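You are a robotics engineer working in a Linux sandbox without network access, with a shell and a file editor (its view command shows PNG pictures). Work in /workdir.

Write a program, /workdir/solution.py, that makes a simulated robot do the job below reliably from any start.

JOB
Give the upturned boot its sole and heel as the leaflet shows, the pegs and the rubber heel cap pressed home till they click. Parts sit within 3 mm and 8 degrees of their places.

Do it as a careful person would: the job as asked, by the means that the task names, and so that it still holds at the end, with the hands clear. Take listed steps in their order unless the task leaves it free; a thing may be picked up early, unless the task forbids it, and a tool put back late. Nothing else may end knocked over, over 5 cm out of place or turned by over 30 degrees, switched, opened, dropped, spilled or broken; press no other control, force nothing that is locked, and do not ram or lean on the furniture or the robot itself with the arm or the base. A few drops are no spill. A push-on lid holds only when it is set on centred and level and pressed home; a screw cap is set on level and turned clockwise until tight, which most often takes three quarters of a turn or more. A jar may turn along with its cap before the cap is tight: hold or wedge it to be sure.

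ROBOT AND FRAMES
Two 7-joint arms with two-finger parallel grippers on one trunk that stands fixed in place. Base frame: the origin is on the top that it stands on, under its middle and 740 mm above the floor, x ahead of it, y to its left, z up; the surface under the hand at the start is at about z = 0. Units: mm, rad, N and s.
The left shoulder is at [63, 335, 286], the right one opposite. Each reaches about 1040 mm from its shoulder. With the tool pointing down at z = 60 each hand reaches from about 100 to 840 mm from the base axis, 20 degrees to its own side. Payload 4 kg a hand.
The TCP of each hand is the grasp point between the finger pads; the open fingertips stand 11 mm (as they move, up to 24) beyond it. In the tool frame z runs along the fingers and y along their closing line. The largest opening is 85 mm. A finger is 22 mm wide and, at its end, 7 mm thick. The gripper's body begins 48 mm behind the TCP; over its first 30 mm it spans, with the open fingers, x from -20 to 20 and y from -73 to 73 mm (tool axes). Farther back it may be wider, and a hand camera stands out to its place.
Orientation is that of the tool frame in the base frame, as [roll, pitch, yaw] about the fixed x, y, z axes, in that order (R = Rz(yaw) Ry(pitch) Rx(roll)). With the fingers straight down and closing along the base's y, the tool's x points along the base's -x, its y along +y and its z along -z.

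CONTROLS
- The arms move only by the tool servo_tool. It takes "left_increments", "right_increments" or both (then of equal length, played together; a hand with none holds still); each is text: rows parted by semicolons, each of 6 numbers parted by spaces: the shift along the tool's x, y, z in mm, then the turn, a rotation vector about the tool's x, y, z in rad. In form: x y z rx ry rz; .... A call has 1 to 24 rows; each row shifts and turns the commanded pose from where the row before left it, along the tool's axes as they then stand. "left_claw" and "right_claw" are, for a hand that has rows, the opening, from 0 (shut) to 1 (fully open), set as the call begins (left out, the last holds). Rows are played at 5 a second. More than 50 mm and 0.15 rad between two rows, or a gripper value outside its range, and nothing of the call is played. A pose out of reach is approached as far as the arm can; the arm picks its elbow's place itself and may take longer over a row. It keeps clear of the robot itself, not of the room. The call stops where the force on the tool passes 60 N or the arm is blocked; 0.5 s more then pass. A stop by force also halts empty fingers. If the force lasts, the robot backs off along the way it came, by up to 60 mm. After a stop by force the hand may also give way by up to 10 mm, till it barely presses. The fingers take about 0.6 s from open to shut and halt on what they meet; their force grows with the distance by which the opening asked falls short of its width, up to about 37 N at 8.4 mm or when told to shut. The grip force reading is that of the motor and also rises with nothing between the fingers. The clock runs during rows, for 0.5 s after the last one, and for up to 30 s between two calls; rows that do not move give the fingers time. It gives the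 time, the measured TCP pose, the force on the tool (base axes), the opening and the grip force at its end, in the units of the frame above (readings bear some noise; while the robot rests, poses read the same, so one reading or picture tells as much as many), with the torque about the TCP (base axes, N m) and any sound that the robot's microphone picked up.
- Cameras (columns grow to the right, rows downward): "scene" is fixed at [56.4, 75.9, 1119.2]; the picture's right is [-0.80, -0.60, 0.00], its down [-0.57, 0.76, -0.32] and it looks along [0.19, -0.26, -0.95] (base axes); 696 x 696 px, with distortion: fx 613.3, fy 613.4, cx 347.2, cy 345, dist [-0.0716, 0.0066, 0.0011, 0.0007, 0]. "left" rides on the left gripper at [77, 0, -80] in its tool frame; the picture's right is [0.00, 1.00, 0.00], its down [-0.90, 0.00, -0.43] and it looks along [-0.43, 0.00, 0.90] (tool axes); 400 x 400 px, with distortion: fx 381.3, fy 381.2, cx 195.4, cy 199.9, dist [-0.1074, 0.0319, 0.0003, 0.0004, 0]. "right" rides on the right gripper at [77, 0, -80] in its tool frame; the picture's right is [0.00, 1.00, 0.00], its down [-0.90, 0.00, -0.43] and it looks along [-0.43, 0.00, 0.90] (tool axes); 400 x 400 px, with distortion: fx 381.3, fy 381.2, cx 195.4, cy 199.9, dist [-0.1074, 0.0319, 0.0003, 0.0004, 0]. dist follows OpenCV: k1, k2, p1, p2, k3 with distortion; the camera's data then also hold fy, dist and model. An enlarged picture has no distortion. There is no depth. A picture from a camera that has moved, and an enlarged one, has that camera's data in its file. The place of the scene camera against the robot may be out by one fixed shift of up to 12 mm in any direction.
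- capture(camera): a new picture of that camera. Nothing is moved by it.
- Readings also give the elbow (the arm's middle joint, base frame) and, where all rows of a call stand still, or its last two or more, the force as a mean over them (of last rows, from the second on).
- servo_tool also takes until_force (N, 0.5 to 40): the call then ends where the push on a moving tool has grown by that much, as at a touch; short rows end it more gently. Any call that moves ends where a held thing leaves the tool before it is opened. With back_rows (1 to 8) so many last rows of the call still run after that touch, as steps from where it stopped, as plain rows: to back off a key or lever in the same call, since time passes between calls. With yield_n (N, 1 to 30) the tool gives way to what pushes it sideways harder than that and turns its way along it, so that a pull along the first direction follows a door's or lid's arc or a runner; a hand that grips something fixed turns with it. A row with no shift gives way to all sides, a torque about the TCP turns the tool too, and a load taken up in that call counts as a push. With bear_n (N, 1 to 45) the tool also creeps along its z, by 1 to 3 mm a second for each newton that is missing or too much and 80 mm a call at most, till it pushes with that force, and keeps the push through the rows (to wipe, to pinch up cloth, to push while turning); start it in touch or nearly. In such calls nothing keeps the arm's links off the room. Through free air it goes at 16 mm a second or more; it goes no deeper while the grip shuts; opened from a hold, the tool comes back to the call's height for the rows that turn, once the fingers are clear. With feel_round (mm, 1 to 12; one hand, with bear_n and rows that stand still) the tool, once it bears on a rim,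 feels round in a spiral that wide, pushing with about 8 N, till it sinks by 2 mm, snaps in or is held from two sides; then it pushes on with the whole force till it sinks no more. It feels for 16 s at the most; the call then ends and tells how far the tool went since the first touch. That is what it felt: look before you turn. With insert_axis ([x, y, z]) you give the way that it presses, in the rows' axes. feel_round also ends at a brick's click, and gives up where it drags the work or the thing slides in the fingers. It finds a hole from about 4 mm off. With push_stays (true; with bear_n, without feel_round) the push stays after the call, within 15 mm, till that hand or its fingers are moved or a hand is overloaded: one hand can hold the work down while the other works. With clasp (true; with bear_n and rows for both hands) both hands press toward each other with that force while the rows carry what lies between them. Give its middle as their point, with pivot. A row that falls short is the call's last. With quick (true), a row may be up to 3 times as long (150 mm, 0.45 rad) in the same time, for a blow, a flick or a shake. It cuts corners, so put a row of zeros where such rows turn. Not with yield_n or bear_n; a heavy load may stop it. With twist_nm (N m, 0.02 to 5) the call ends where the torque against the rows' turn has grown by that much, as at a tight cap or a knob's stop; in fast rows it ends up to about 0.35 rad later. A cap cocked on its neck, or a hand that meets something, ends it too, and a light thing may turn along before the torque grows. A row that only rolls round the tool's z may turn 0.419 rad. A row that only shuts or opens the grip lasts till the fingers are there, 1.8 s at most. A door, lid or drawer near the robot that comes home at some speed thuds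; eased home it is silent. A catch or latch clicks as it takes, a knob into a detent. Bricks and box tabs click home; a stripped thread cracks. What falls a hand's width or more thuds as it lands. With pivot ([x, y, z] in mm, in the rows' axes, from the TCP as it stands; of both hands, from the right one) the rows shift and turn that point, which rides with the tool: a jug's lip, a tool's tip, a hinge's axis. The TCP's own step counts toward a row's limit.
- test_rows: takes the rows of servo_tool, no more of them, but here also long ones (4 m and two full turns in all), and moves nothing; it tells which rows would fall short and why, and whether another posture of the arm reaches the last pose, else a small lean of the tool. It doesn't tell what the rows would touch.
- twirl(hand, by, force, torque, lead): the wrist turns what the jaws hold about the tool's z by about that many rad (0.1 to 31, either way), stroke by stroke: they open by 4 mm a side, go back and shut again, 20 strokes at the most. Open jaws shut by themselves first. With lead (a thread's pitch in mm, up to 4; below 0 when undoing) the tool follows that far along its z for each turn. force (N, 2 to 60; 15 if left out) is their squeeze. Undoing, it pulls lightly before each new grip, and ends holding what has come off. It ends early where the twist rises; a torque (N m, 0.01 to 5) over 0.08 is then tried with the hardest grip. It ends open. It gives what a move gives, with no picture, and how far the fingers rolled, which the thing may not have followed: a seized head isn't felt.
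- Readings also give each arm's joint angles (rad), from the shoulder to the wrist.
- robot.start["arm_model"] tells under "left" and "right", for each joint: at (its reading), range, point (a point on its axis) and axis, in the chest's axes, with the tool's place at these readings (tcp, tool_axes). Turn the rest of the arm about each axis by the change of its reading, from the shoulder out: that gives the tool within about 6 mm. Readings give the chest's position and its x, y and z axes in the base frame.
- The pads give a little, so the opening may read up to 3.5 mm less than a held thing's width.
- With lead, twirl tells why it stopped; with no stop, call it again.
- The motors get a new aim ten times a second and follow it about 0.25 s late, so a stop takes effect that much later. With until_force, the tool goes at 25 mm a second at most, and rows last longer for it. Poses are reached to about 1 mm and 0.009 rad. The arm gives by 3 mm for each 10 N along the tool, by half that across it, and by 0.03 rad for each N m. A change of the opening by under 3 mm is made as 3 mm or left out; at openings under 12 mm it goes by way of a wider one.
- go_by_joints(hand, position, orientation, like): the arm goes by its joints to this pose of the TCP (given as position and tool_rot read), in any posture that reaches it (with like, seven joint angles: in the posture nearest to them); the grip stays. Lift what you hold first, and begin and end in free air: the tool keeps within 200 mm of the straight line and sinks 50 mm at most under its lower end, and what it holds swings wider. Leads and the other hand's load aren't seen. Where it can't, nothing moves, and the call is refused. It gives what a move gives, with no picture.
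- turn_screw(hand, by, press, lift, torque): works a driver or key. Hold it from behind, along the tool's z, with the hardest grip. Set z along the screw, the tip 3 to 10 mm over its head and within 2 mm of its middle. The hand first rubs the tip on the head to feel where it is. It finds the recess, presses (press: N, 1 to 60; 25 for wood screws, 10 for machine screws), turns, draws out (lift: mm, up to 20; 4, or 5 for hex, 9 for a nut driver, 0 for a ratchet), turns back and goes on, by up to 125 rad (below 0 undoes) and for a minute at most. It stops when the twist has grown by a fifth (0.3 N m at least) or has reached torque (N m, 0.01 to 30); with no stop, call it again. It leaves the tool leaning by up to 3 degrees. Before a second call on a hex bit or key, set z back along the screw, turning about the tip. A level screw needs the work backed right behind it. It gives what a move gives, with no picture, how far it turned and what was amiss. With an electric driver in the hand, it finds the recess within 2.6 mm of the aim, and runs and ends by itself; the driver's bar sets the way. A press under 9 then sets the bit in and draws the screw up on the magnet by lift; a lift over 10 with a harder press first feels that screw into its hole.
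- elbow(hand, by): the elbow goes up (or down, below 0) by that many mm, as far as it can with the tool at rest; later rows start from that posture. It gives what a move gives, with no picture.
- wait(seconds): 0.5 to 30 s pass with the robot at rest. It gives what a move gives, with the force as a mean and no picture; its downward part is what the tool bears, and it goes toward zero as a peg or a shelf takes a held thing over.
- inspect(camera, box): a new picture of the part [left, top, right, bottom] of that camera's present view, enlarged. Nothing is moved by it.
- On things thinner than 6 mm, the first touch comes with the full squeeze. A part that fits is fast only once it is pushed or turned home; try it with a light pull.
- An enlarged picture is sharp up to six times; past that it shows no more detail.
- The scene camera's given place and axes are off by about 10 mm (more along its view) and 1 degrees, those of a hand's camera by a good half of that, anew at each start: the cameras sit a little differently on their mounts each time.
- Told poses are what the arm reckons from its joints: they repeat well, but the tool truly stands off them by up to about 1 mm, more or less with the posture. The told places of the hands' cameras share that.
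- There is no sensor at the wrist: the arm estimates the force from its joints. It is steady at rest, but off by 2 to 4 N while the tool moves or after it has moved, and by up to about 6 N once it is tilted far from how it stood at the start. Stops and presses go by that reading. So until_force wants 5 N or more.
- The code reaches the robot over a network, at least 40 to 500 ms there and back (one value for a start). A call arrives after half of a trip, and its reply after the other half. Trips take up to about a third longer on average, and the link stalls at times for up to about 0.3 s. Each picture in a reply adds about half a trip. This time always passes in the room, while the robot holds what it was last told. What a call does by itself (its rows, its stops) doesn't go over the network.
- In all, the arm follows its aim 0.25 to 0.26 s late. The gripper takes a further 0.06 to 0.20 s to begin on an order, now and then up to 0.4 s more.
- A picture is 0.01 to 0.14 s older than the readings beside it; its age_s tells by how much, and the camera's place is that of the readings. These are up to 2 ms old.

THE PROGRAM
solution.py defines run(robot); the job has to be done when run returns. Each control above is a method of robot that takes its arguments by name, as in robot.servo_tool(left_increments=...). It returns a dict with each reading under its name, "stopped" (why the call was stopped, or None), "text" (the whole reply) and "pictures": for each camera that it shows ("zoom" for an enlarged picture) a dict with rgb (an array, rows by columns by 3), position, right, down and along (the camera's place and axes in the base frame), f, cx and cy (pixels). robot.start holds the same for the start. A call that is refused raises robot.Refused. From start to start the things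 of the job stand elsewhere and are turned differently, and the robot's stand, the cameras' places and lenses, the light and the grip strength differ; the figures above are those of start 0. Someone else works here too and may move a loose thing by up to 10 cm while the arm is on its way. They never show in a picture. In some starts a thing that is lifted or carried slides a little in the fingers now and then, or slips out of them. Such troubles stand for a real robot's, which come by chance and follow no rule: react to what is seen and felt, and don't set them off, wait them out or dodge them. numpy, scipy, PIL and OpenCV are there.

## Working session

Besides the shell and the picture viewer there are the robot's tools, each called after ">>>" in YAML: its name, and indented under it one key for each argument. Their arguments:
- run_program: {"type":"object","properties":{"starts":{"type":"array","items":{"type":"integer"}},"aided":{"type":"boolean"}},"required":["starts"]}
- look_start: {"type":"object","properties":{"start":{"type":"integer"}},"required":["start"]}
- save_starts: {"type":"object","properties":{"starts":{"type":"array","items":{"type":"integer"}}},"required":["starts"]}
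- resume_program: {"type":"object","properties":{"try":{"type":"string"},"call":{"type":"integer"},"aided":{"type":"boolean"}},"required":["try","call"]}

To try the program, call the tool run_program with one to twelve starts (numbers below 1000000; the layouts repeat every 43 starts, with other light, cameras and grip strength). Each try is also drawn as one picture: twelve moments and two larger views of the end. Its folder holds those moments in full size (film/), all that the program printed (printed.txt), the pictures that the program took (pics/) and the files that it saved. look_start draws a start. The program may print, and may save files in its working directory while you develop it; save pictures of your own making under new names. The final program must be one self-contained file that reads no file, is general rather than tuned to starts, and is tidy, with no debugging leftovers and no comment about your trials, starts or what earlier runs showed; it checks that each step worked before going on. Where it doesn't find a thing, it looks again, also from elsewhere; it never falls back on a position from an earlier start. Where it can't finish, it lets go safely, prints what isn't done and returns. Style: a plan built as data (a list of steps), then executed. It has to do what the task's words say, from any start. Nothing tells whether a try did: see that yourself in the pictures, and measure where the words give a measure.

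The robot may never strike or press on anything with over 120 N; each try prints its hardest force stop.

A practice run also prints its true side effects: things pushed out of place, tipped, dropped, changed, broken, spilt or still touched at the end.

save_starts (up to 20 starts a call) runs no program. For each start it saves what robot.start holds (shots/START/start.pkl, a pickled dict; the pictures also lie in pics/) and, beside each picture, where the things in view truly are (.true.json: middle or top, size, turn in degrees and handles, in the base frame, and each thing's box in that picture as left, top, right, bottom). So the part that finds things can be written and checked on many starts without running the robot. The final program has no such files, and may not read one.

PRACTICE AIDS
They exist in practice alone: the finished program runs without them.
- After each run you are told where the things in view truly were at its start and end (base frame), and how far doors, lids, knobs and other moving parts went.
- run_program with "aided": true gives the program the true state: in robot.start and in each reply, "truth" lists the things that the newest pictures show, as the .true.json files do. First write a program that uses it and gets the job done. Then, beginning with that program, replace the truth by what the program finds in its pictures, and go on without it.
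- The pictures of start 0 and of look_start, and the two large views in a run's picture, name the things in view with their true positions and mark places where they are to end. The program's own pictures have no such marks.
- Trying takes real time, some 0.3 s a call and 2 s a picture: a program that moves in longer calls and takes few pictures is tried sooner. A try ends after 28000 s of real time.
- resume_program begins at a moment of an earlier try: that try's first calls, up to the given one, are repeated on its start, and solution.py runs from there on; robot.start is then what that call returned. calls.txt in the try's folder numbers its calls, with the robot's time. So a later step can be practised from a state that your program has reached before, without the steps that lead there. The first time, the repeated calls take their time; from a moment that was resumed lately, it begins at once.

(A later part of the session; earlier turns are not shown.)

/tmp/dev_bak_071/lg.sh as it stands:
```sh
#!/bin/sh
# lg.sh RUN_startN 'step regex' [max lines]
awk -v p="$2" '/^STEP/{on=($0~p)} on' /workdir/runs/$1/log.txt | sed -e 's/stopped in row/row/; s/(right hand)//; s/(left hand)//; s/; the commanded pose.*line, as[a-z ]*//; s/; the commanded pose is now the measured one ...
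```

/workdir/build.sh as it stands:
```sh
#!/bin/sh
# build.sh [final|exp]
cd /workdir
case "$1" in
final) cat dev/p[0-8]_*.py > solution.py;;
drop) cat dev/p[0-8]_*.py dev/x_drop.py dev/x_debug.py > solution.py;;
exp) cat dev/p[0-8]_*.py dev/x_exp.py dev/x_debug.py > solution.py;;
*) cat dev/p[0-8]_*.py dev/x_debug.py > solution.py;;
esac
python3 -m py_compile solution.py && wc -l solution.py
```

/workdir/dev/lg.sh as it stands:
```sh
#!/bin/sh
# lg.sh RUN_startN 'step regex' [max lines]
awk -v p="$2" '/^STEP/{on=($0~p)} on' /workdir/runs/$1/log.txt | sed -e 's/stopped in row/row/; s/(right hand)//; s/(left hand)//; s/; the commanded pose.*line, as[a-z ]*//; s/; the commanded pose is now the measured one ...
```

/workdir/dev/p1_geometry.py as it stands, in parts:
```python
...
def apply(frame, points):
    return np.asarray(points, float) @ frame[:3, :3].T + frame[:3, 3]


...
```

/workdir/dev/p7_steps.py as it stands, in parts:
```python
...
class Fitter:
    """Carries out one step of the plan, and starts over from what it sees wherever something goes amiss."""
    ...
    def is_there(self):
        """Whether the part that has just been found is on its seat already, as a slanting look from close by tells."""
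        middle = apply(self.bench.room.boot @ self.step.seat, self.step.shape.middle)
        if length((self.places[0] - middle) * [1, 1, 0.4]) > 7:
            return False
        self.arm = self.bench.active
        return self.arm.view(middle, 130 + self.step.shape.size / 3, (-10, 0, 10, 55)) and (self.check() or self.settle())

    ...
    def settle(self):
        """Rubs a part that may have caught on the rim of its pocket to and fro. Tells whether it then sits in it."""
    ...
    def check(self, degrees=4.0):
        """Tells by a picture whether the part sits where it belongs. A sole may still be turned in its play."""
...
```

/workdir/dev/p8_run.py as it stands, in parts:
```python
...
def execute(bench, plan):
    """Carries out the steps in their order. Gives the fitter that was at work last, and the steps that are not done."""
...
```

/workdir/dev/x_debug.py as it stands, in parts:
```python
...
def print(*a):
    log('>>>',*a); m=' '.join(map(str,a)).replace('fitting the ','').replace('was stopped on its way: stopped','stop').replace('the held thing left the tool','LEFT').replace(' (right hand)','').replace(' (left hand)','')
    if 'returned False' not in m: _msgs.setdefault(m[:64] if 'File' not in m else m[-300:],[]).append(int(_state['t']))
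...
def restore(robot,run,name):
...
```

```bash
cd /workdir && cat dev/p4*.py
```

```text
# -------------------------------------------------------------------------------------------------------------- room

CLUTTER = 42.0          # nothing loose on the table stands higher
LEAFLET_WIDTH, LEAFLET_DEPTH, LEAFLET_HEIGHT = 420.0, 193.0, 265.0
PAPER = Colour(0.23, 0.08, 0.7, 0.09, 0.3)


class Room:
    """The obstacles: the robot's own stand, the boot, the leaflet, and walls wherever no table top has been seen."""

    def __init__(self, shoulders):
        self.shoulders = shoulders
        self.boot = self.leaflet = self.walls = None
        self.pegs = []
        self.table = np.array([shoulder[:2] + offset for shoulder in shoulders for offset in ([90, 90], [0, 110])] * 9)
        self.paper_edge = np.empty((0, 2))
        self.space = None

    def note(self, picture):
        """Takes in where a picture shows bare table, and where white paper borders on it."""
        table = np.uint8(picture.table())
        if table.mean() > 0.04:
            sparse = np.zeros(table.shape, bool)
            sparse[::5, ::5] = True
            bare = cv2.erode(table, np.ones((5, 5))) > 0
            border = (cv2.dilate(np.uint8(bare), np.ones((15, 15))) > 0) & (picture.likeness(PAPER) > 0.5)
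            self.table = np.vstack([self.table, picture.ground(bare & sparse)[:, :2]])
            self.paper_edge = np.vstack([self.paper_edge, picture.ground(border)[:, :2]])
        cells = np.uint8(np.histogram2d(*self.table.T, [np.arange(-900, 901, 10)] * 2)[0] > 0)
        self.space = 10 * cv2.distanceTransform(cv2.morphologyEx(cells, cv2.MORPH_CLOSE, np.ones((3, 3))), cv2.DIST_L2, 3)
        if self.boot is not None:
            ahead = heading(self.boot) + np.pi / 2
            angles = ahead + np.arange(-20, 115, 5) * DEGREE
            normals = np.c_[np.cos(angles), np.sin(angles)]
            self.leaflet = self.find_leaflet(ahead) or self.leaflet
            offsets = np.sort(self.table @ normals.T, axis=0)[-8]
            if self.leaflet is not None:
                frame, right, left = self.leaflet
                back = apply(frame, (LEAFLET_DEPTH - 20, (right + left) / 2, 0))
                offsets = np.maximum(offsets, normals @ back[:2])
            self.walls = normals, offsets

    def find_leaflet(self, ahead):
        """The frame of the leaflet's lower edge, which is the first long white edge behind the boot, and its ends."""
        lines = []
        for yaw in ahead + np.arange(-25, 26) * DEGREE:
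            frame = move(*self.boot[:2, 3], yaw=yaw)
            depth, side = ((self.paper_edge - frame[:2, 3]) @ frame[:2, :2]).T
            cells = np.histogram2d(depth, side, [np.arange(100, 480, 4), np.arange(-700, 500, 10)])[0] > 0
            runs = (cells[1:] | cells[:-1]).sum(1)
            lines += [(104 + 4 * index, run, frame) for index, run in enumerate(runs) if run >= 13]
        if not lines:
            return None
        nearest = min(line[0] for line in lines)
        depth, _, frame = max((line for line in lines if line[0] < nearest + 110), key=lambda line: line[1])
        frame = frame @ move(x=depth)
        depth, side = ((self.paper_edge - frame[:2, 3]) @ frame[:2, :2]).T
        first, middle, last = np.percentile(side[np.abs(depth) < 5], [3, 50, 97])
        depth, side = ((self.table - frame[:2, 3]) @ frame[:2, :2]).T
        beside = side[(depth > 25) & (depth < 70)]
        right = max(beside[beside < middle].max(initial=-np.inf), min(last - LEAFLET_WIDTH, first) - 10)
        left = min(beside[beside > middle].min(initial=np.inf), max(first + LEAFLET_WIDTH, last) + 10)
        return frame, right, left

    def free_space(self, points):
        """How far the bare table reaches round the places under some points."""
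        cells = np.clip((points[..., :2] + 900) // 10, 0, len(self.space) - 1).astype(int)
        return self.space[cells[..., 0], cells[..., 1]]

    def bears(self, points, overhang):
        """Whether a loose thing can lie where these points are: on the table, a board or, with some overhang, the boot."""
        middle, lowest = points.mean(0), points[:, 2].min()
        if lowest < CLUTTER:
            table = cv2.convexHull(np.float32(self.table))
            return self.body_distance(middle[None])[0] > -10 and cv2.pointPolygonTest(table, tuple(middle[:2]), True) > -25
        over_boot = cv2.pointPolygonTest(np.float32(BOOT.outline), tuple(apply(inverse(self.boot), middle)[:2]), True)
        return over_boot > -overhang and lowest < SEAT_HEIGHT + PEG_TOP + 12

    def boot_distance(self, points):
        if self.boot is None:
            return points[:, 2] - 200
        local = apply(inverse(self.boot), points)
        distances = [box_distance(local, (-25, -55, -150), (144, 55, -131)),
                     box_distance(local, (-17, -32, -150), (80, 32, -1)),
                     box_distance(local, (60, -34, -45), (174, 35, 4))]
        distances += [rod_distance(local, (*hole, 0), (*hole, PEG_TOP - 2)) - PEG_RADIUS for hole in self.pegs]
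        return np.min(distances, axis=0)

    def leaflet_distance(self, points):
        if self.leaflet is None:
            return points[:, 2] - LEAFLET_HEIGHT - 10
        frame, right, left = self.leaflet
        x, y, z = apply(inverse(frame), points).T
        face = (z * LEAFLET_DEPTH - x * LEAFLET_HEIGHT) / np.hypot(LEAFLET_DEPTH, LEAFLET_HEIGHT)
        return np.max([face, z - LEAFLET_HEIGHT, right - y, y - left], axis=0) - 10

    def body_distance(self, points):
        """How far points are from the boot and from the robot's own stand."""
        distances = [rod_distance(points, (0, 0, 0), (0, 0, 70)) - 55,
                     box_distance(points, (-120, -42, 80), (62, 42, 135)),
                     rod_distance(points, (0, 0, 100), (-60, 0, 1100)) - 40]
        distances += [rod_distance(points, shoulder * [1, 1, 0], shoulder) - 76 for shoulder in self.shoulders]
        return np.min(distances + [self.boot_distance(points)] * (self.boot is not None), axis=0)

    def distance(self, points):
        """How far points are from the nearest obstacle."""
        distances = [self.body_distance(points), self.boot_distance(points), self.leaflet_distance(points)]
        if self.walls is not None:
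            normals, offsets = self.walls
            distances.append((offsets - points[:, :2] @ normals.T).min(1))
        return np.min(distances, axis=0)


# -------------------------------------------------------------------------------------------------------------- arms

FULL_OPENING = 85.0
CRUISE = 270.0          # height of the TCP on longer ways
Stop = namedtuple("Stop", "tool angles")


class Trouble(Exception):
    """Something did not go as meant; the step in hand has to start over."""


class Refusal(Trouble):
    """The robot did not move."""


class Linkage:
    """The joints of one arm."""

    def __init__(self, model, chest):
        self.zero, (self.low, self.high) = np.array(model["at"]), np.array(model["range"]).T
        self.points, self.axes = np.array(model["point"]) + chest, unit(model["axis"])
        self.tool = pose(Rotation.from_matrix(np.transpose(model["tool_axes"])).as_matrix(), model["tcp"] + chest)
        self.shoulder = np.r_[self.points[0, :2], self.points[1, 2]]

    def forward(self, angles):
        """The tool's pose, and a point on and the axis of each joint."""
        rotation, shift = np.eye(3), np.zeros(3)
        points, axes = np.empty((7, 3)), np.empty((7, 3))
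        for i in range(7):
            points[i], axes[i] = rotation @ self.points[i] + shift, rotation @ self.axes[i]
            rotation = turn(axes[i] * (angles[i] - self.zero[i])) @ rotation
            shift = points[i] - rotation @ self.points[i]
        return pose(rotation, shift) @ self.tool, points, axes

    def solve(self, target):
        """Joint angles that reach a pose with the elbow up and some room left in every joint, or None."""
        wrist = target[:3, 3] - 360 * target[:3, 2] - self.shoulder
        angles = np.array([np.sign(self.axes[0, 2]) * np.arctan2(wrist[1], wrist[0]), 0.6, 0, 1.7, 0, 0.84, 0])
        tool, _, axes = self.forward(angles)
        angles[6] = np.arctan2(np.cross(tool[:3, 0], target[:3, 0]) @ axes[6], tool[:3, 0] @ target[:3, 0])
        spare = np.array([0.1, 0.1, 0.1, 0.06, 0.1, 0.08, 0.2])
        low, high, pull = self.low + spare, self.high - spare, np.array([0, 0, 1e-3, 0, 3e-4, 0, 0])
        low[3] = 0.25
        for _ in range(40):
            angles = np.clip(angles, low, high)
            tool, points, axes = self.forward(angles)
            error = np.r_[(target[:3, 3] - tool[:3, 3]) / 300, cv2.Rodrigues(target[:3, :3] @ tool[:3, :3].T)[0][:, 0]]
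            slopes = np.c_[np.cross(axes, tool[:3, 3] - points) / 300, axes].T
            stiffness, drive = slopes.T @ slopes + np.diag(pull + 2e-4), slopes.T @ error - pull * angles
            step = np.linalg.solve(stiffness, drive)
            free = ~((angles <= low) & (step < 0) | (angles >= high) & (step > 0))
            step[:] = 0
            step[free] = np.linalg.solve(stiffness[np.ix_(free, free)], drive[free])
            if np.abs(step).max() < 1e-3:
                break
            angles = angles + step * min(1, 0.4 / np.abs(step).max())
        return np.clip(angles, low, high) if length(error) < 0.006 else None


def hand_balls(width):
    """Balls (x, y, z, radius) that fill a hand at an opening: the ends of its pads, its fingers, then its body."""
    half, tip = width / 2, fingertip(width)
    balls = [(x, side * (half + 4), tip - 4, 4) for x in (-7, 0, 7) for side in (1, -1)]
    for side in (1, -1):
        balls += [(x, side * (half + 7), tip - back, 7) for x in (-5, 5) for back in (13, 24)]
        balls += [(0, side * (half + 13), tip - 40, 17), (0, side * (32 + half / 2), -62, 21)]
    balls += [(0, 0, -72, 26), (0, 0, -112, 42), (0, 0, -160, 44), (0, 0, -210, 45), (0, 0, -260, 48)]
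    balls += [(83, 0, -95, 24), (52, 0, -110, 20), (58, 25, -153, 27), (58, -25, -153, 27), (-42, 0, -97, 27)]
    return np.array(balls, float)


PAD_BALLS, FINGER_BALLS = 6, 18
NO_BALLS = np.empty((0, 4))


def placed(frame, balls):
    return np.c_[apply(frame, balls[:, :3]), balls[:, 3]]


class Arm:
    """One arm with its hand and camera."""

    def __init__(self, robot, name):
        self.robot, self.name, self.lens = robot, name, Lens()
        self.linkage = Linkage(robot.start["arm_model"][name], np.array(robot.start["chest position"]))
        self.room = self.other = None
        self.read(robot.start)
        self.aim = self.tool
        self.clicked = False            # whether something was heard to snap in, and not to pop out again
        self.load = NO_BALLS            # balls that fill what the hand carries
        self.barred = []                # joint angles that the arm has failed to reach
        self.chance = np.random.default_rng(0)
        self.first_view = Picture(robot.start["pictures"][name], self.lens, self.tool, self.width)
        self.told_mount = inverse(self.tool) @ self.first_view.told

    def read(self, reply):
        def reading(key):
            return np.array(reply[f"{self.name}_{key}"])

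        self.tool = pose(Rotation.from_euler("xyz", reading("tool_rot")).as_matrix(), reading("position"))
        self.angles, self.width, self.grip_force = reading("joint angles"), float(reading("width")), reading("grip_force")

    @property
    def mount(self):
        return self.told_mount @ self.lens.error

    def balls(self, angles, width, tool=None, loaded=True):
        """Balls that fill the hand, its load and the arm."""
        reckoned, joints, _ = self.linkage.forward(angles)
        links = np.vstack([np.linspace(joints[1], joints[3], 8)[3:], np.linspace(joints[3], joints[5], 7)[1:],
                           [(2 * joints[5] + joints[6]) / 3]])
        hand = placed(reckoned if tool is None else tool, np.vstack([hand_balls(width), self.load[:len(self.load) * loaded]]))
        return np.vstack([hand, np.c_[links, np.full(len(links), 56)]])

    def gaps(self, balls, floor=CLUTTER, alone=False):
        """The gaps between each ball and the room, a level floor and, unless alone, the other arm."""
        gaps = [self.room.distance(balls[:, :3]), balls[:, 2] - floor]
        if not alone:
            other = self.other.balls(self.other.angles, self.other.width)
            gaps.append((length(balls[:, None, :3] - other[:, :3]) - other[:, 3] - 20).min(1))
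        return gaps - balls[:, 3]

    def solve(self, target):
        angles = self.linkage.solve(target)
        return None if angles is None or any(np.abs(angles - other).max() < 0.15 for other in self.barred) else angles

    def posture(self, target, margin=12):
        """Joint angles for a pose in free air, or None."""
        angles = self.solve(target)
        width = self.width if len(self.load) else FULL_OPENING
        return angles if angles is not None and self.gaps(self.balls(angles, width)).min() > margin else None

    def way_clear(self, start, end, least):
        """Whether the arm keeps some gaps while its joints go straight from one posture to another."""
        postures = np.linspace(start, end, int(np.abs(end - start)[:6].sum() / 0.06 + abs(end - start)[6] / 0.2) + 3)
        way = np.array([self.linkage.forward(angles)[0][:3, 3] for angles in postures])
        if rod_distance(way, way[0], way[-1] + 1e-3).max() > 180 or way[:, 2].min() < min(way[[0, -1], 2]) - 40:
            return False
        return abs(end[0] - start[0]) < 1.7 and all(np.all(self.gaps(self.balls(angles, self.width)) > least)
                                                    for offset in (2, 0, 1, 3) for angles in postures[offset::4])

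    def route(self, target):
        """Stops by which the arm gets to a target without touching anything, or None.

        Ways grow from both ends, first straight up and then at random, until two of them can be joined.
        """
        ends = Stop(self.aim, self.angles), Stop(target, self.solve(target))
        if ends[1].angles is None:
            return None
        least = np.minimum(np.minimum(*[self.gaps(self.balls(end.angles, self.width)) for end in ends]) - 3, 10)
        if self.way_clear(self.angles, ends[1].angles, least):
            return ends[1:]
        trees, chance = [[[end]] for end in ends], self.chance
        for trial in range(160):
            own, others = trees[trial % 2], trees[1 - trial % 2]
            way = own[chance.integers(len(own)) * (trial > 5)]
            if trial < 6:
                tool = raised(way[-1].tool, max(CRUISE + 80 * (trial // 2 - 1) - way[-1].tool[2, 3], 30))
            else:
                tool = way[-1].tool @ nudge(gap(way[-1].tool, others[0][0].tool) * chance.uniform(-0.1, 0.4))
                tool = move(*chance.normal(20 * UP, 60)) @ tool @ move(yaw=chance.normal(0, 0.5))
            stop = Stop(tool, self.solve(tool))
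            if stop.angles is not None and self.way_clear(way[-1].angles, stop.angles, least):
                own.append(way + [stop])
                for other in sorted(others, key=lambda other: (len(other) > 1) * length(other[-1].angles - stop.angles))[:3]:
                    if self.way_clear(stop.angles, other[-1].angles, least):
                        return (own[-1] + other[::-1])[::1 - 2 * (trial % 2)][1:]
        return None

    def call(self, control, **arguments):
        try:
            reply = getattr(self.robot, control)(**arguments)
        except self.robot.Refused as refusal:
            raise Refusal(f"the {self.name} arm refused a move: {refusal}") from None
        self.read(reply)
        heard = str(reply.get("heard"))
        self.clicked = "snap" in heard or self.clicked and "pop" not in heard
        return reply

    def swing(self, stop):
        """Goes to a stop by the joints. Tells whether the robot agreed to."""
        try:
            reply = self.call("go_by_joints", hand=self.name, position=stop.tool[:3, 3].tolist(),
                              orientation=roll_pitch_yaw(stop.tool).tolist(), like=stop.angles.tolist())
        except Refusal:
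            return False
        self.aim = self.tool if reply["stopped"] else stop.tool
        if reply["stopped"]:
            raise Trouble(f"the {self.name} arm was stopped on its way: {reply['stopped']}")
        return True

    def reach(self, target):
        """Goes to a pose round the obstacles. Tells whether a way was found.

        A swing that is refused is made in short ones, or else in straight moves.
        """
        route = self.route(target)
        for stop in route or ():
            if not self.swing(stop):
                self.barred.append(stop.angles)
                postures = np.linspace(self.angles, stop.angles, int(np.abs(stop.angles - self.angles).max() / 0.4) + 2)
                for hop in [Stop(self.linkage.forward(angles)[0], angles) for angles in postures[1:-1]] + [stop]:
                    if not self.swing(hop):
                        self.glide(hop.tool)
                    if np.abs(self.angles - hop.angles).max() > 0.4:
                        raise Trouble(f"the {self.name} arm took another posture than was planned")
                self.barred.pop()
        return route is not None

    def travel(self, target):
        if not any(self.reach(target) for _ in range(5)):
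            raise Trouble(f"the {self.name} arm has no free way")

    def line(self, target, step=15.0, rest=0, opening=None, **options):
        """Moves the tool straight to a pose, then rests for some rows. Gives the reply."""
        start, way = self.aim, gap(self.aim, target)
        count = int(np.ceil(max(min(length(way[:3]) / step, 24 - rest), length(way[3:]) / 0.1) - 1e-6))
        poses = [start @ nudge(way * i / count) for i in range(count)] + [target] * (1 + max(rest, count == 0))
        rows = [" ".join(f"{value:.5f}" for value in gap(*pair)) for pair in zip(poses, poses[1:])]
        options[f"{self.name}_increments"] = ";".join(rows)
        if opening is not None:
            options[f"{self.name}_claw"] = min(opening / FULL_OPENING, 1.0)
        reply = self.call("servo_tool", **options)
        self.aim = self.tool if reply["stopped"] else target
        if "now lies on" in str(reply["stopped"]) and count:
            self.aim = start @ nudge(way * (gap(start, self.tool)[:3] @ way[:3]) / (way[:3] @ way[:3]))
        return reply

    def glide(self, target, step=15.0, **options):
        """A straight move that must meet nothing. Where it ends off its target, the rest is made up once."""
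        for tolerance in (2, 5):
            reply = self.line(target, step, **options)
            if reply["stopped"]:
                raise Trouble(f"the {self.name} hand was stopped on its way: {reply['stopped']}")
            if length(gap(self.tool, target)[:3]) < tolerance:
                return
            self.aim = self.tool
        self.barred.append(self.angles)
        raise Trouble(f"the {self.name} hand did not get where it was sent")

    def open(self, width):
        return self.line(self.aim, opening=width, rest=4)

    def look(self, points=None):
        """A picture by the hand's camera: the whole view, or enlarged round some points."""
        screens = self.other.balls(self.other.angles, self.other.width), self.room.body_distance
        if points is not None:
            edge, local = len(self.first_view.rgb), apply(inverse(self.tool @ self.mount), points)
            pixels = np.clip(local[:, :2] / np.maximum(local[:, 2:], 1) * self.first_view.focal + self.first_view.centre, 0, edge)
            side = int(max(np.ptp(pixels, axis=0).max() + 16, edge / 6))
            if side < 0.85 * edge:
                corner = np.clip((pixels.min(0) + pixels.max(0) - side) / 2, 0, edge - side).astype(int)
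                reply = self.robot.inspect(camera=self.name, box=np.r_[corner, corner + side].tolist())
                return Picture(reply["pictures"]["zoom"], self.lens, self.tool, self.width, *screens)
        reply = self.robot.capture(camera=self.name)
        return Picture(reply["pictures"][self.name], self.lens, self.tool, self.width, *screens)

    def viewpoint(self, point, distance, yaw, pitch):
        """The tool's pose from which the camera looks at a point."""
        rotation = downward(yaw, pitch)[:3, :3]
        return pose(rotation, point - rotation @ apply(self.mount, distance * UP))

    def sees(self, tool, point):
        eye = (tool @ self.mount)[:3, 3]
        return self.room.distance(np.linspace(point, eye, 20)[3:]).min() > -5

    def view(self, point, distance, pitches=(20, 0, 40, -20, 55)):
        """Takes the camera to the handiest place from which it has a point in view. Tells whether there is one."""
        choices = []
        for (rank, pitch), yaw in product(enumerate(pitches), heading(self.aim) + np.arange(12) * np.pi / 6):
            tool = self.viewpoint(point, distance, yaw, pitch * DEGREE)
            angles = self.posture(tool) if self.sees(tool, point) else None
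            if angles is not None:
                choices.append((np.abs(angles - self.angles).max() + 0.3 * abs(angles[6]) + 1.5 * rank, tool))
        for _, tool in sorted(choices, key=first)[:6]:
            if self.reach(tool):
                if self.width < FULL_OPENING - 5:
                    self.open(FULL_OPENING)
                return True
        return False
```

```bash
cd /workdir && cat dev/p5*.py dev/p6*.py
```

```text
# --------------------------------------------------------------------------------------------------------- workbench

SURVEY = [("left", move(400, 130, 470) @ downward(0, 10 * DEGREE)),
          ("right", move(310, -280, 470) @ downward(0, 20 * DEGREE)),
          ("left", move(330, 230, 470) @ downward(-90 * DEGREE, 12 * DEGREE)),
          ("right", move(330, -120, 470) @ downward(0, 10 * DEGREE)),
          ("left", move(250, 100, 470) @ downward(40 * DEGREE, 20 * DEGREE)),
          ("right", move(300, -60, 470) @ downward(60 * DEGREE, 25 * DEGREE))]
# Yaw against the arm's own direction, pitch and distance of the views by which a camera is trued on the boot: three of
# the far ones first, then the near ones, which are like those at work.
FAR_VIEWS = [(0, 25, 300), (0, -5, 220), (-75, 45, 240), (0, 50, 240), (75, 25, 220), (-40, 30, 240), (40, 0, 240)]
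NEAR_VIEWS = [(-140, 0, 150), (-90, 25, 160), (-45, 0, 145), (0, 30, 160), (45, 0, 145), (90, 25, 160), (140, 0, 150)]
TABLE_GRID = np.array(list(product(np.arange(-240.0, 640, 80), np.arange(-680.0, 700, 80), [10.0])))
VIEW_DOUBT = doubt(0.3, 0.3, 0.3, 0.002, 0.002, 0.002)      # between two poses of an arm


class Bench:
    """The two arms and what they know of the table."""

    def __init__(self, robot):
        self.robot = robot
        self.left, self.right = Arm(robot, "left"), Arm(robot, "right")
        self.arms = {"left": self.left, "right": self.right}
        self.room = Room([self.left.linkage.shoulder, self.right.linkage.shoulder])
        for arm, other in ((self.left, self.right), (self.right, self.left)):
            arm.room, arm.other = self.room, other
        self.boots = {}         # the boot's pose as each arm measures it
        self.overviews = []
        self.unseen = TABLE_GRID
        self.searched = []      # where the part that is being looked for is not
        self.active = self.right

    def take_in(self, picture):
        """Learns the boot's place and the room's bounds from a wide picture, and keeps it for finding parts."""
        picture.lens.learn_hue(picture)
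        self.overviews.append(picture)
        if self.room.boot is None:
            for hint in spot(BOOT, picture, SEAT_HEIGHT + 5, count=1):
                found = fit(BOOT, [picture], hint.pose, doubt(10, 10, 10, 0.01, 0.01, 0.1), 6)
                if hint.score > 0.55 and found.support > 0.7:
                    self.room.boot = found.pose
        self.room.note(picture)
        clear, inside = picture.sample(cv2.erode(picture.clear, np.ones((25, 25)), borderValue=0), TABLE_GRID[:, None])
        rays = np.linspace(TABLE_GRID, picture.camera[:3, 3], 16)[1:]
        unhidden = self.room.body_distance(rays.reshape(-1, 3)).reshape(15, -1).min(0) > 0
        seen = TABLE_GRID[(clear[:, 0] > 0.9) & inside[:, 0] & unhidden]
        self.unseen = self.unseen[length(self.unseen[:, None] - seen).min(1, initial=99) > 1]
        return picture

    def explore(self, near):
        """Looks at the nearest stretch of table that has not been seen lately. Tells whether there was one."""
        places = self.unseen[self.room.distance(self.unseen) > -25]
        if len(places):
            nearest = places[np.argmin(length(places - near))]
            self.unseen = self.unseen[length(self.unseen - nearest) > 90]
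            arm = self.view(places[length(places - nearest) < 170].mean(0), 380) or self.view(nearest, 300)
            if arm:
                self.take_in(arm.look())
        return len(places) > 0

    def survey(self):
        """Looks over the table from high up. Tells whether the boot and the leaflet were found."""
        for arm in self.arms.values():
            arm.lens.learn_hue(arm.first_view)
        for index, (name, tool) in enumerate(SURVEY):
            arm = self.arms[name]
            if index < 3 or self.room.leaflet is None:
                if not arm.reach(tool):
                    self.make_way(arm, tool[:3, 3])
                    arm.travel(tool)
                self.take_in(arm.look())
        for arm in self.arms.values():
            self.room.note(arm.first_view)
        return self.room.leaflet is not None

    def make_way(self, arm, *places):
        """Parks the other arm well away from the places where an arm is going to work."""
        self.active, idle = arm, arm.other

        def distance(angles):
            balls = idle.balls(angles, idle.width)
            rods = [(place * [1, 1, 0], place * [1, 1, 0] + 700 * UP) for place in places]
            rods += [(top, arm.linkage.shoulder + 400 * UP) for _, top in rods]
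            return min(np.min(rod_distance(balls[:, :3], *rod) - balls[:, 3]) for rod in rods)

        choices = [(min(distance(idle.angles), 260), None)]
        for yaw, (reach, height, pitch) in product(np.arange(-120, 121, 15), ((270, 330, 0), (400, 400, 10), (380, 660, 40))):
            tool = move(*idle.linkage.shoulder[:2], height, yaw=yaw * DEGREE) @ move(reach) @ downward(0, pitch * DEGREE)
            angles = idle.posture(tool, 25) if choices[0][0] < 240 else None
            if angles is not None:
                choices.append((min(distance(angles), 260) - 12 * np.abs(angles - idle.angles).max() - 10, tool))
        for _, tool in sorted(choices, key=lambda choice: -choice[0]):
            if tool is None or idle.reach(tool):
                return

    def view(self, point, distance, arms=None):
        """Brings a camera to look at a point. Gives its arm, or None."""
        def effort(arm):
            return abs(length(point[:2] - arm.linkage.shoulder[:2]) - 350) + 120 * (arm is not self.active)

        for arm in sorted(arms or self.arms.values(), key=effort):
            self.make_way(arm, point)
            if arm.view(point, distance):
                return arm
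        return None

    def true_camera(self, arm):
        """Measures the boot from several sides, which tells both its pose and how the camera sits on the hand."""
        boot, sightings = self.room.boot, []
        self.make_way(arm, boot[:3, 3], apply(boot, 2 * BOOT.middle))
        outward = np.arctan2(*(boot[:2, 3] - arm.linkage.shoulder[:2])[::-1])
        for view in FAR_VIEWS + NEAR_VIEWS:
            near, (yaw, pitch, distance) = view in NEAR_VIEWS, view
            middle = apply(boot, (40, 0, 0) if near else BOOT.middle)
            tool = arm.viewpoint(middle, distance, outward + yaw * DEGREE, pitch * DEGREE)
            if near != (len(sightings) >= 3) or arm.posture(tool) is None or not arm.reach(tool):
                continue
            picture = arm.look()
            hints = [] if near else spot(BOOT, picture, middle[2], middle, 30, count=1)
            guess, spread = hints[0].pose if hints else boot, 3 if near else 10
            found = fit(BOOT, [picture], guess, doubt(spread, spread, spread, 0.03, 0.03, 0.05), 4 if near else 6)
            if found.support > 0.75:
                sightings.append((picture.told, inverse(picture.camera) @ found.pose, found.doubt + VIEW_DOUBT))
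                boot, arm.lens.error = reconcile(sightings, boot)
                self.room.boot = boot
        self.boots[arm.name] = boot
        return len(sightings) >= 5


def reconcile(sightings, boot):
    """The pose of the level boot and the error of the camera's mount that agree best with sightings of the boot."""
    about = move(*BOOT.middle)

    def unpack(values):
        return move(*values[:3], yaw=values[3]), nudge(values[4:])

    def misfits(values):
        frame, error = unpack(values)
        parts = [np.linalg.solve(np.linalg.cholesky(spread), gap(told @ error @ seen @ about, frame @ about))
                 for told, seen, spread in sightings]
        return np.concatenate(parts + [values[4:] / np.repeat([6, 0.01], 3), [(values[2] - SEAT_HEIGHT) / 0.7]])

    start = np.r_[boot[:3, 3], heading(boot), np.zeros(6)]
    return unpack(least_squares(misfits, start, x_scale=[1, 1, 1, 0.01] + [1] * 3 + [0.01] * 3).x)


# ----------------------------------------------------------------------------------------------------- finding parts

# shape is the part as it shows; side is 1 where it lies right way up and -1 where it lies upside down.
Sighting = namedtuple("Sighting", "shape side pose doubt pictures")
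PEDESTAL = 17.0         # height at which the small parts are laid out


def corners(shape, frame, margin):
    """The corners of a box round a posed shape."""
    points = shape.edges(shape.middle + [300, 0, 100])[0]
    return apply(frame, list(product(*zip(points.min(0) - margin, points.max(0) + margin))))


def tilted(shape, frame, **angles):
    return frame @ move(*shape.middle, **angles) @ move(*-shape.middle)


def guesses(shape, level):
    """Poses, with their doubts, in which a plate may lie where its colour was seen."""
    if shape is PEG_BLOCK:
        yield level, doubt(5, 5, 0.3, 0.005, 0.005, 0.1)
    elif shape.arched:
        for pitch, yaw in product((0, -0.3, 0.3), (0, np.pi)):
            yield tilted(shape, level, yaw=yaw, pitch=pitch), doubt(10, 10, 15, 0.25, 0.25, 0.1)
    else:
        yield level, doubt(5, 5, 10, 0.01, 0.01, 0.1)
        for roll, pitch in ((0, 0), (0.3, 0), (-0.3, 0), (0, 0.3), (0, -0.3)):
            yield tilted(shape, level, roll=roll, pitch=pitch), doubt(5, 5, 10, 0.2, 0.2, 0.2)


def readings(shape, picture, point, radius):
    """The ways in which a loose part may lie near a point, by the colours in a picture."""
    if shape is PEG:
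        for (outline, placing), spread in zip(PEG_OUTLINES, (doubt(8, 4, 4, 0.1, 0.05, 0.01), doubt(4, 4, 5, 0.01, 0.01, 0.01))):
            for hint in spot(outline, picture, point[2] + outline.top - 10, point, radius):
                yield from [Sighting(PEG, 1, hint.pose @ placing, spread, [])] * (hint.score > 0.3)
    else:
        for side in (1, -1) if shape.arched else (1,):
            model = shape if side > 0 else shape.reshaped(1, side)
            for hint in spot(model, picture, point[2], point, radius, count=2):
                if hint.score > 0.3:
                    yield from (Sighting(model, side, *guess, []) for guess in guesses(model, hint.pose))


def recognise(room, shape, picture, point, radius):
    """The reading of a picture that its edges bear out best, or None. The likelier readings come first."""
    best, support = None, 0.7
    for reading in readings(shape, picture, point, radius):
        found = fit(reading.shape, [picture], reading.pose, reading.doubt, 3 + shape.size / 30)
        overhang = shape.size / 2 if len(shape.holes) else 3
        if found.support > support and room.bears(apply(found.pose, reading.shape.inner), overhang):
            best, support = reading._replace(pose=found.pose), found.support + (0.03 if shape.arched else 0.12)
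        if support > 0.93:
            break
    return best


def examine(bench, arm, shape, point):
    """Looks for a loose part near a point, and measures it in an enlarged picture. Gives the sighting or None."""
    rough = recognise(bench.room, shape, bench.take_in(arm.look()), point, 90 if shape.arched or point[2] > 100 else 50)
    if rough is None:
        return None
    picture = arm.look(corners(rough.shape, rough.pose, 10))
    spread = rough.doubt + doubt(0, 0, 0, 0.02, 0.02, 0)
    found = fit(rough.shape, [picture], rough.pose, spread, 3)
    ray = picture.camera[:3, 3] - apply(found.pose, rough.shape.middle)
    sunk = max(2 - apply(found.pose, rough.shape.inner)[:, 2].min(), 0)
    frame = move(*sunk * ray / ray[2]) @ found.pose
    return rough._replace(pose=frame, doubt=spread, pictures=[picture]) if found.support > 0.6 else None


def with_side(found):
    """The sighting of a small plate that has tumbled, with the side that it shows: the shank's back has no rib, the
    cap's has holes, and a lift's outline is not quite the same on both sides."""
    shape, _, frame, spread, pictures = found
    if shape is SHANK:
        over = relief(pictures[0], frame @ move(z=2.5), 15, 4.3) < 0.02
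    elif shape is CAP:
        over = relief(pictures[0], frame @ move(HOLES[0][0], 0, CAP.top), 1.5, 18) > 0.07
    elif shape in (BROWN_LIFT, CREAM_LIFT, RED_LIFT):
        right, wrong = (fit(model, pictures, frame, spread, 2).misfit for model in (shape, shape.reshaped(1, -1)))
        over = wrong < 0.85 * right
    else:
        over = False
    return found._replace(shape=shape.reshaped(1, -1), side=-1) if over else found


def leads(bench, shape, places):
    """Points where a plate may lie: the given ones, then what pictures hint at, with new pictures as they run out."""
    height = PEDESTAL + shape.thickness if 40 < shape.size < 100 else max(shape.top, 12)
    read, faint = [], []
    yield from places
    while True:
        unread = [picture for picture in bench.overviews if picture not in read]
        if unread:
            read.append(unread[-1])
            hints = [hint for hint in spot(shape, unread[-1], height) if hint.score > 0.3]
            faint = sorted(faint + [hint for hint in hints if hint.score <= 0.6], key=lambda hint: hint.score)[-5:]
            yield from (apply(hint.pose, shape.middle) for hint in hints if hint.score > 0.6)
        elif faint:
            yield apply(faint.pop().pose, shape.middle)
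        elif not bench.explore(places[0] if places else bench.room.boot[:3, 3]):
            return


def search(bench, shape, points):
    """Looks closely at one point after another until a loose part is found. Gives its sighting or None."""
    for point in points:
        new = all(shape is not sought or length(point - other) > 45 for sought, other in bench.searched)
        if new and bench.room.distance(point[None])[0] > -25:
            arm = bench.view(point, 190 + 0.55 * shape.size)
            bench.searched.append((shape, point))
            found = arm and examine(bench, arm, shape, point)
            if found:
                return found
    return None


def above_block(points):
    return points[..., 2] > 14


def peg_in_block(bench):
    """The sighting of a peg that stands in the block, or None."""
    block = search(bench, PEG_BLOCK, leads(bench, PEG_BLOCK, []))
    if block is None:
        return None
    picture, slots = block.pictures[-1], [block.pose @ move(x, 0, 4.0) for x in (-40, 0, 40)]
    likeness = picture.likeness(PEG.colour)
    slots = [slot for slot in slots if picture.sample(likeness, apply(slot, PEG.inner[12:])[:, None])[0].mean() > 0.25]
    slot = max(slots, key=lambda slot: length(slot[:3, 3] - bench.right.linkage.shoulder), default=None)
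    return None if slot is None else Sighting(PEG, 1, slot, doubt(1, 1, 0.7, 0.015, 0.015, 0.01), [])


def locate(bench, shape, places, mistakes):
    """Finds a loose part, first at the places where it was last known to be, but not where it was mistaken twice."""
    bench.searched = [(shape, place) for place in mistakes if np.sum(length(mistakes - place) < 45) > 1]
    if shape is PEG:
        found = (search(bench, PEG, places) or peg_in_block(bench)
                 or search(bench, PEG, leads(bench, PEG_OUTLINES[0][0], places)))
    else:
        found = search(bench, shape, leads(bench, shape, places))
    if found is None:
        mistakes.clear()
        bench.unseen = TABLE_GRID
        raise Trouble("it was not found")
    return found
```

```bash
cd /workdir && ls runs | tail -15; dev/lg.sh 075_start135 'cork filler' 25 220; echo; dev/lg.sh 075_start136 'steel shank' 25 220
```

```text
072_start128
073_start128
074_start119
075_start129
075_start130
075_start131
075_start132
075_start133
075_start134
075_start135
075_start136
075_start137
075_start138
075_start139
075_start140
STEP cork filler call 135
 r reach t328 #137 [ 330.6 -273.7 137.1] err [-0.38 -0.17 0.13 0.07 -0. 0.05] w20.8/0 F[ 1. 0. -1.] 
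 r line t330 #138 [ 330.6 -273.7 137.1] err [-0.2 -0.49 0.09 0.05 -0.12 -0.06] w84.8/0 F[ 1. 0. -1.] {'opening': 85.0} 
 fit47 CORK p[46] (341.93 -250.51 16.72 | -0.04 0.03 91.71) sup 1.00 moved [-0.31 -0.15 -0.28 -0.04 0.03 1.71]
 fit48 CORK p[47] (341.90 -250.52 16.76 | -0.16 0.03 91.74) sup 1.00 moved [-0.01 0.04 0.04 -0.12 -0. 0.03]
 grip right (0.00 0.00 23.65 | 180.00 0.00 -90.00) pitch 0 cost 0.0 side 1 cpu 0.1
 r reach t339 #141 [ 341.7 -250.5 85.4] err [-0.12 0.2 0.22 -0.06 -0.16 -0.1 ] w84.8/0 F[ 0. -2. 0.] 
 r line t341 #142 [ 341.7 -250.5 85.4] err [-0.12 0.2 0.12 -0.06 -0.16 -0.1 ] w50.8/0 F[ 0. -2. 0.] {'opening': 51.0} 
 fit49 CORK p[47, 48] (341.99 -250.62 16.43 | -0.23 -0.07 91.73) sup 1.00 moved [-0.11 -0.08 -0.34 -0.07 -0.09 -0.01]
 r line t343 #144 [ 341.8 -250.7 64.1] err [-0.01 0.12 0.28 -0.16 -0.34 -0.11] w50.8/0 F[ 1. -0. 1.] u15 
 r line t346 #145 [ 341.9 -250.7 40.1] err [-0.11 0.34 -0.12 -0.16 -0.23 -0.11] w50.8/0 F[ 1. -0. 1.] u8 
 r line t348 #146 [ 341.9 -250.7 40.1] err [-0.21 0.34 -0.32 -0.16 -0.23 -0.11] w42.4/38 F[ 1. -0. 2.] {'opening': 22.0} 
 r line t350 #147 [ 341.9 -250.7 85.1] err [-0.4 0.03 -0.32 -0.16 -0.23 -0.11] w42.4/38 F[1. 1. 1.] 
 fit50 CORK p[49] (341.64 -251.43 61.19 | 0.50 0.19 92.40) sup 1.00 moved [-1.09 0.13 -0.23 0.72 0.26 0.67]
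 r reach t356 #150 [321.7 -42. 196.7] err [-0.17 0.33 0.59 0.27 -0.09 0.03] w42.4/37 F[ 0. -0. 0.] 
 fit51 CORK p[50] (321.66 -42.59 172.32 | -0.07 -0.23 90.31) sup 0.98 moved [ 0.26 0.14 0.43 -0.16 0.04 0.14]
 r line t358 #152 [321.9 -42.2 180.3] err [ 0.04 -0.24 -0.23 -0.11 -0.04 -0.11] w42.4/38 F[ 0. -0. 1.] u8 
 r line t359 #153 [321.9 -42.2 175.7] err [ 0.24 -0.34 -0.04 -0.11 0.07 -0.11] w42.4/37 F[-0. -0. 2.] u8 
 r line t361 #154 [321.9 -42.2 175.7] err [ 0.24 -0.34 -0.04 -0.11 0.07 -0.11] w52.1/0 F[0. 0. 0.] {'opening': 51.4} 
 r line t363 #155 [321.9 -42.2 220.7] err [ 0.24 0.06 -0.35 -0.06 0.07 -0.11] w52.1/0 F[-1. -1. 1.] 
 fit52 CORK p[51] (322.90 -42.35 149.53 | -6.58 -0.14 90.18) sup 1.00 moved [ 0.27 -0.46 1.02 -6.58 -0.14 -0.02]
>>> cork filler: attempt returned False
 r reach t365 #157 [299.8 -57.7 268.5] err [-0.34 -0.36 -0.19 -0.02 0.23 -0.18] w52.1/0 F[ 1. 0. -2.] 
 r line t367 #158 [299.8 -57.7 268.5] err [-0.05 -0.3 -0.09 -0.06 0.11 -0.07] w84.8/0 F[ 1. -0. -2.] {'opening': 85.0} 
 fit53 CORK p[52] (322.35 -42.15 146.33 | -0.15 0.01 90.33) sup 1.00 moved [ 0.27 0.66 -2.16 -0.15 0.01 0.33]

STEP steel shank call 101
 l reach t258 #103 [263.2 -55.4 143.2] err [ 0.01 -0.05 0.47 0.16 -0. -0.19] w14.7/0 F[-0. 0. 2.] 
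 l line t260 #104 [263.2 -55.4 143.2] err [ 0.18 0.22 0.21 0.16 -0. -0.19] w85.0/0 F[-0. 0. 2.] {'opening': 85.0} 
 fit27 SHANK p[31] (268.54 -70.69 14.99 | -0.01 -0.01 138.47) sup 1.00 moved [ 0.22 -0.63 -2.01 -0.01 -0.01 0.47]
 fit28 SHANK p[32] (268.54 -70.66 15.21 | -0.06 -0.20 138.49) sup 1.00 moved [ 0.01 -0.03 0.22 -0.06 -0.19 0.01]
 grip left (-0.00 -0.00 23.65 | 180.00 0.00 180.00) pitch 0 cost 0.0 side 1 cpu 0.0
 l reach t264 #107 [268.7 -70.9 83.9] err [ 0.33 -0.12 0.46 -0.15 -0.03 0.08] w85.0/0 F[-0. 0. 0.] 
 l line t266 #108 [268.7 -70.9 83.9] err [ 0.19 -0.13 -0.04 -0.15 0.08 0.08] w21.3/0 F[-0. -0. 0.] {'opening': 21.0} 
 fit29 SHANK p[32, 33] (268.36 -70.81 15.64 | -0.13 -0.32 138.53) sup 1.00 moved [ 0.03 0.23 0.42 -0.07 -0.12 0.04]
 l line t268 #110 [268.5 -71.1 63.3] err [-0.63 0.33 0.18 0.07 -0.2 0.13] w21.3/0 F[-1. -0. -0.] u15 
 l line t271 #111 [268.4 -70.9 39.3] err [ 0.04 -0.08 0.78 0.07 -0.2 0.13] w21.3/0 F[-1. -0. 0.] u8 
 l line t273 #112 [268.4 -70.9 39.3] err [-0.04 -0.01 0.78 0.07 -0.2 0.13] w11.9/42 F[-1. -0. -0.] {'opening': 0.0} 
 l line t274 #113 [268.4 -70.9 84.3] err [ 0.08 0.28 -0.42 0.07 -0.2 0.13] w11.9/42 F[1. 0. 1.] 
 fit30 SHANK p[34] (268.29 -70.57 61.76 | -0.68 -0.45 138.22) sup 0.96 moved [ 0.33 -0.41 -0.08 -0.55 -0.13 -0.31]
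 l reach t279 #116 [109.8 56.2 192.1] err [106.48 5.43 11.41 1.76 -5.36 -1.94] w0.0/32 F[1. 0. 0.] stopped : the held thing left the tool heard: thud
>>> steel shank: the left arm was stopped on its way: stopped : the held thing left the tool
 l reach t284 #119 [207. -39.8 133. ] err [-0.36 -0.36 0.66 0.09 0.11 -0. ] w0.0/33 F[-0. -0. 2.] 
 l line t286 #120 [207. -39.8 133. ] err [-0.29 -0.43 0.36 0.09 0.11 -0. ] w84.7/0 F[-0. -1. 2.] {'opening': 85.0} 
 fit31 SHANK p[35] (179.59 -6.85 13.85 | -0.04 -0.14 90.08) sup 0.98 moved [-2.32 -2.27 5.35 -0.04 -0.14 0.08]
 fit32 SHANK p[36] (179.69 -6.96 13.91 | -0.23 -0.77 89.83) sup 0.95 moved [-0.13 -0.1 0.06 -0.19 -0.63 -0.26]
>>> steel shank: no hand can take it where it lies
 l reach t290 #123 [206.6 -9.8 138.4] err [-0.46 -0.28 0.07 -0.21 0.29 0.09] w84.7/0 F[-1. -0. 0.] 
 fit33 SHANK p[37] (175.99 -3.54 4.59 | 0.16 -0.05 90.32) sup 1.00 moved [ 0.84 3.89 -9.33 0.16 -0.05 0.32]
 fit34 SHANK p[38] (175.12 -3.47 2.73 | 0.74 -1.14 89.97) sup 1.00 moved [ 0.04 0.85 -1.86 0.58 -1.09 -0.34]
>>> steel shank: no hand can take it where it lies
```

```bash
cd /workdir && cat > dev/x_exp.py <<'EOF'
def experiment(robot):
    b,plan=restore(robot,'075_start135','cork filler')
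    for a in b.arms.values(): a.aim=a.tool
    f=Fitter(b,plan[0]); f.arm=b.active=b.right
    print('check',f.check())
    print('settled',f.settle())
    print('there', [setattr(f,'places',[apply(b.room.boot@f.step.seat,f.step.shape.middle)]), f.is_there()])
    execute(b,plan[1:2])
EOF
./build.sh exp; cat runs/075_start135/calls.txt | sed -n 150,160p | cut -c1-150
```

```text
2022 solution.py
150 355.6 s go_by_joints
151 356.0 s inspect
152 357.8 s servo_tool
153 359.4 s servo_tool
154 361.3 s servo_tool
155 362.7 s servo_tool
156 363.1 s inspect
157 365.4 s go_by_joints
158 367.4 s servo_tool
159 367.7 s capture
160 368.5 s inspect
```

>>> resume_program:
  try: "075_start135"
  call: 155

```text
start 135: the program ran to its end; ended at 631 s after 155 calls; force stops 0; side effects: none; picture: runs/076_start135/film.png
truly, at the start (base frame, mm): leather midsole middle [217.0, 366.0, 16.0], turned -177.0 degrees; rubber outsole middle [148.0, 162.0, 6.0], turned -38.0 degrees; brown heel lift middle [443.0, -330.0, 19.0], turned -88.0 degrees; cream heel lift middle [438.0, -161.0, 19.0], turned -88.0 degrees; red heel lift middle [441.0, -246.0, 19.0], turned -88.0 degrees; steel shank middle [339.0, -165.0, 19.0], turned -88.0 degrees; cork filler middle [341.0, -250.0, 19.0], turned -88.0 degrees; beech peg middle [202.0, -117.0, 21.0], turned -73.0 degrees; beech peg middle [214.0, -155.0, 21.0], turned -73.0 degrees; beech peg middle [226.0, -194.0, 21.0], turned -73.0 degrees; rubber heel cap middle [343.0, -334.0, 21.0], turned -88.0 degrees; leaflet middle [636.0, 45.0, 133.0], turned -94.0 degrees; heel board middle [386.0, -248.0, 9.0], turned -88.0 degrees
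truly, at the end (base frame, mm): leather midsole middle [319.0, -4.0, 152.0], turned -90.0 degrees; rubber outsole middle [148.0, 162.0, 6.0], turned -38.0 degrees; brown heel lift middle [443.0, -330.0, 19.0], turned -88.0 degrees; cream heel lift middle [438.0, -161.0, 19.0], turned -88.0 degrees; red heel lift middle [441.0, -246.0, 19.0], turned -88.0 degrees; beech peg middle [305.0, 54.0, 152.0], turned -90.0 degrees; beech peg middle [329.0, 54.0, 152.0], turned -30.0 degrees; beech peg middle [317.0, 76.0, 152.0], turned -75.0 degrees; rubber heel cap middle [343.0, -334.0, 21.0], turned -88.0 degrees; peg block middle [215.0, -155.0, 8.0], turned -73.0 degrees; heel board middle [386.0, -248.0, 9.0], turned -88.0 degrees; leaflet middle [636.0, 45.0, 133.0], turned -94.0 degrees; sole board middle [286.0, 304.0, 14.0], turned -82.0 degrees
check False @365 | cork filler: settle True @383 | settled True @383 | there [None, np.True_] @385 | leather midsole: the fingers did not close on it @411
```

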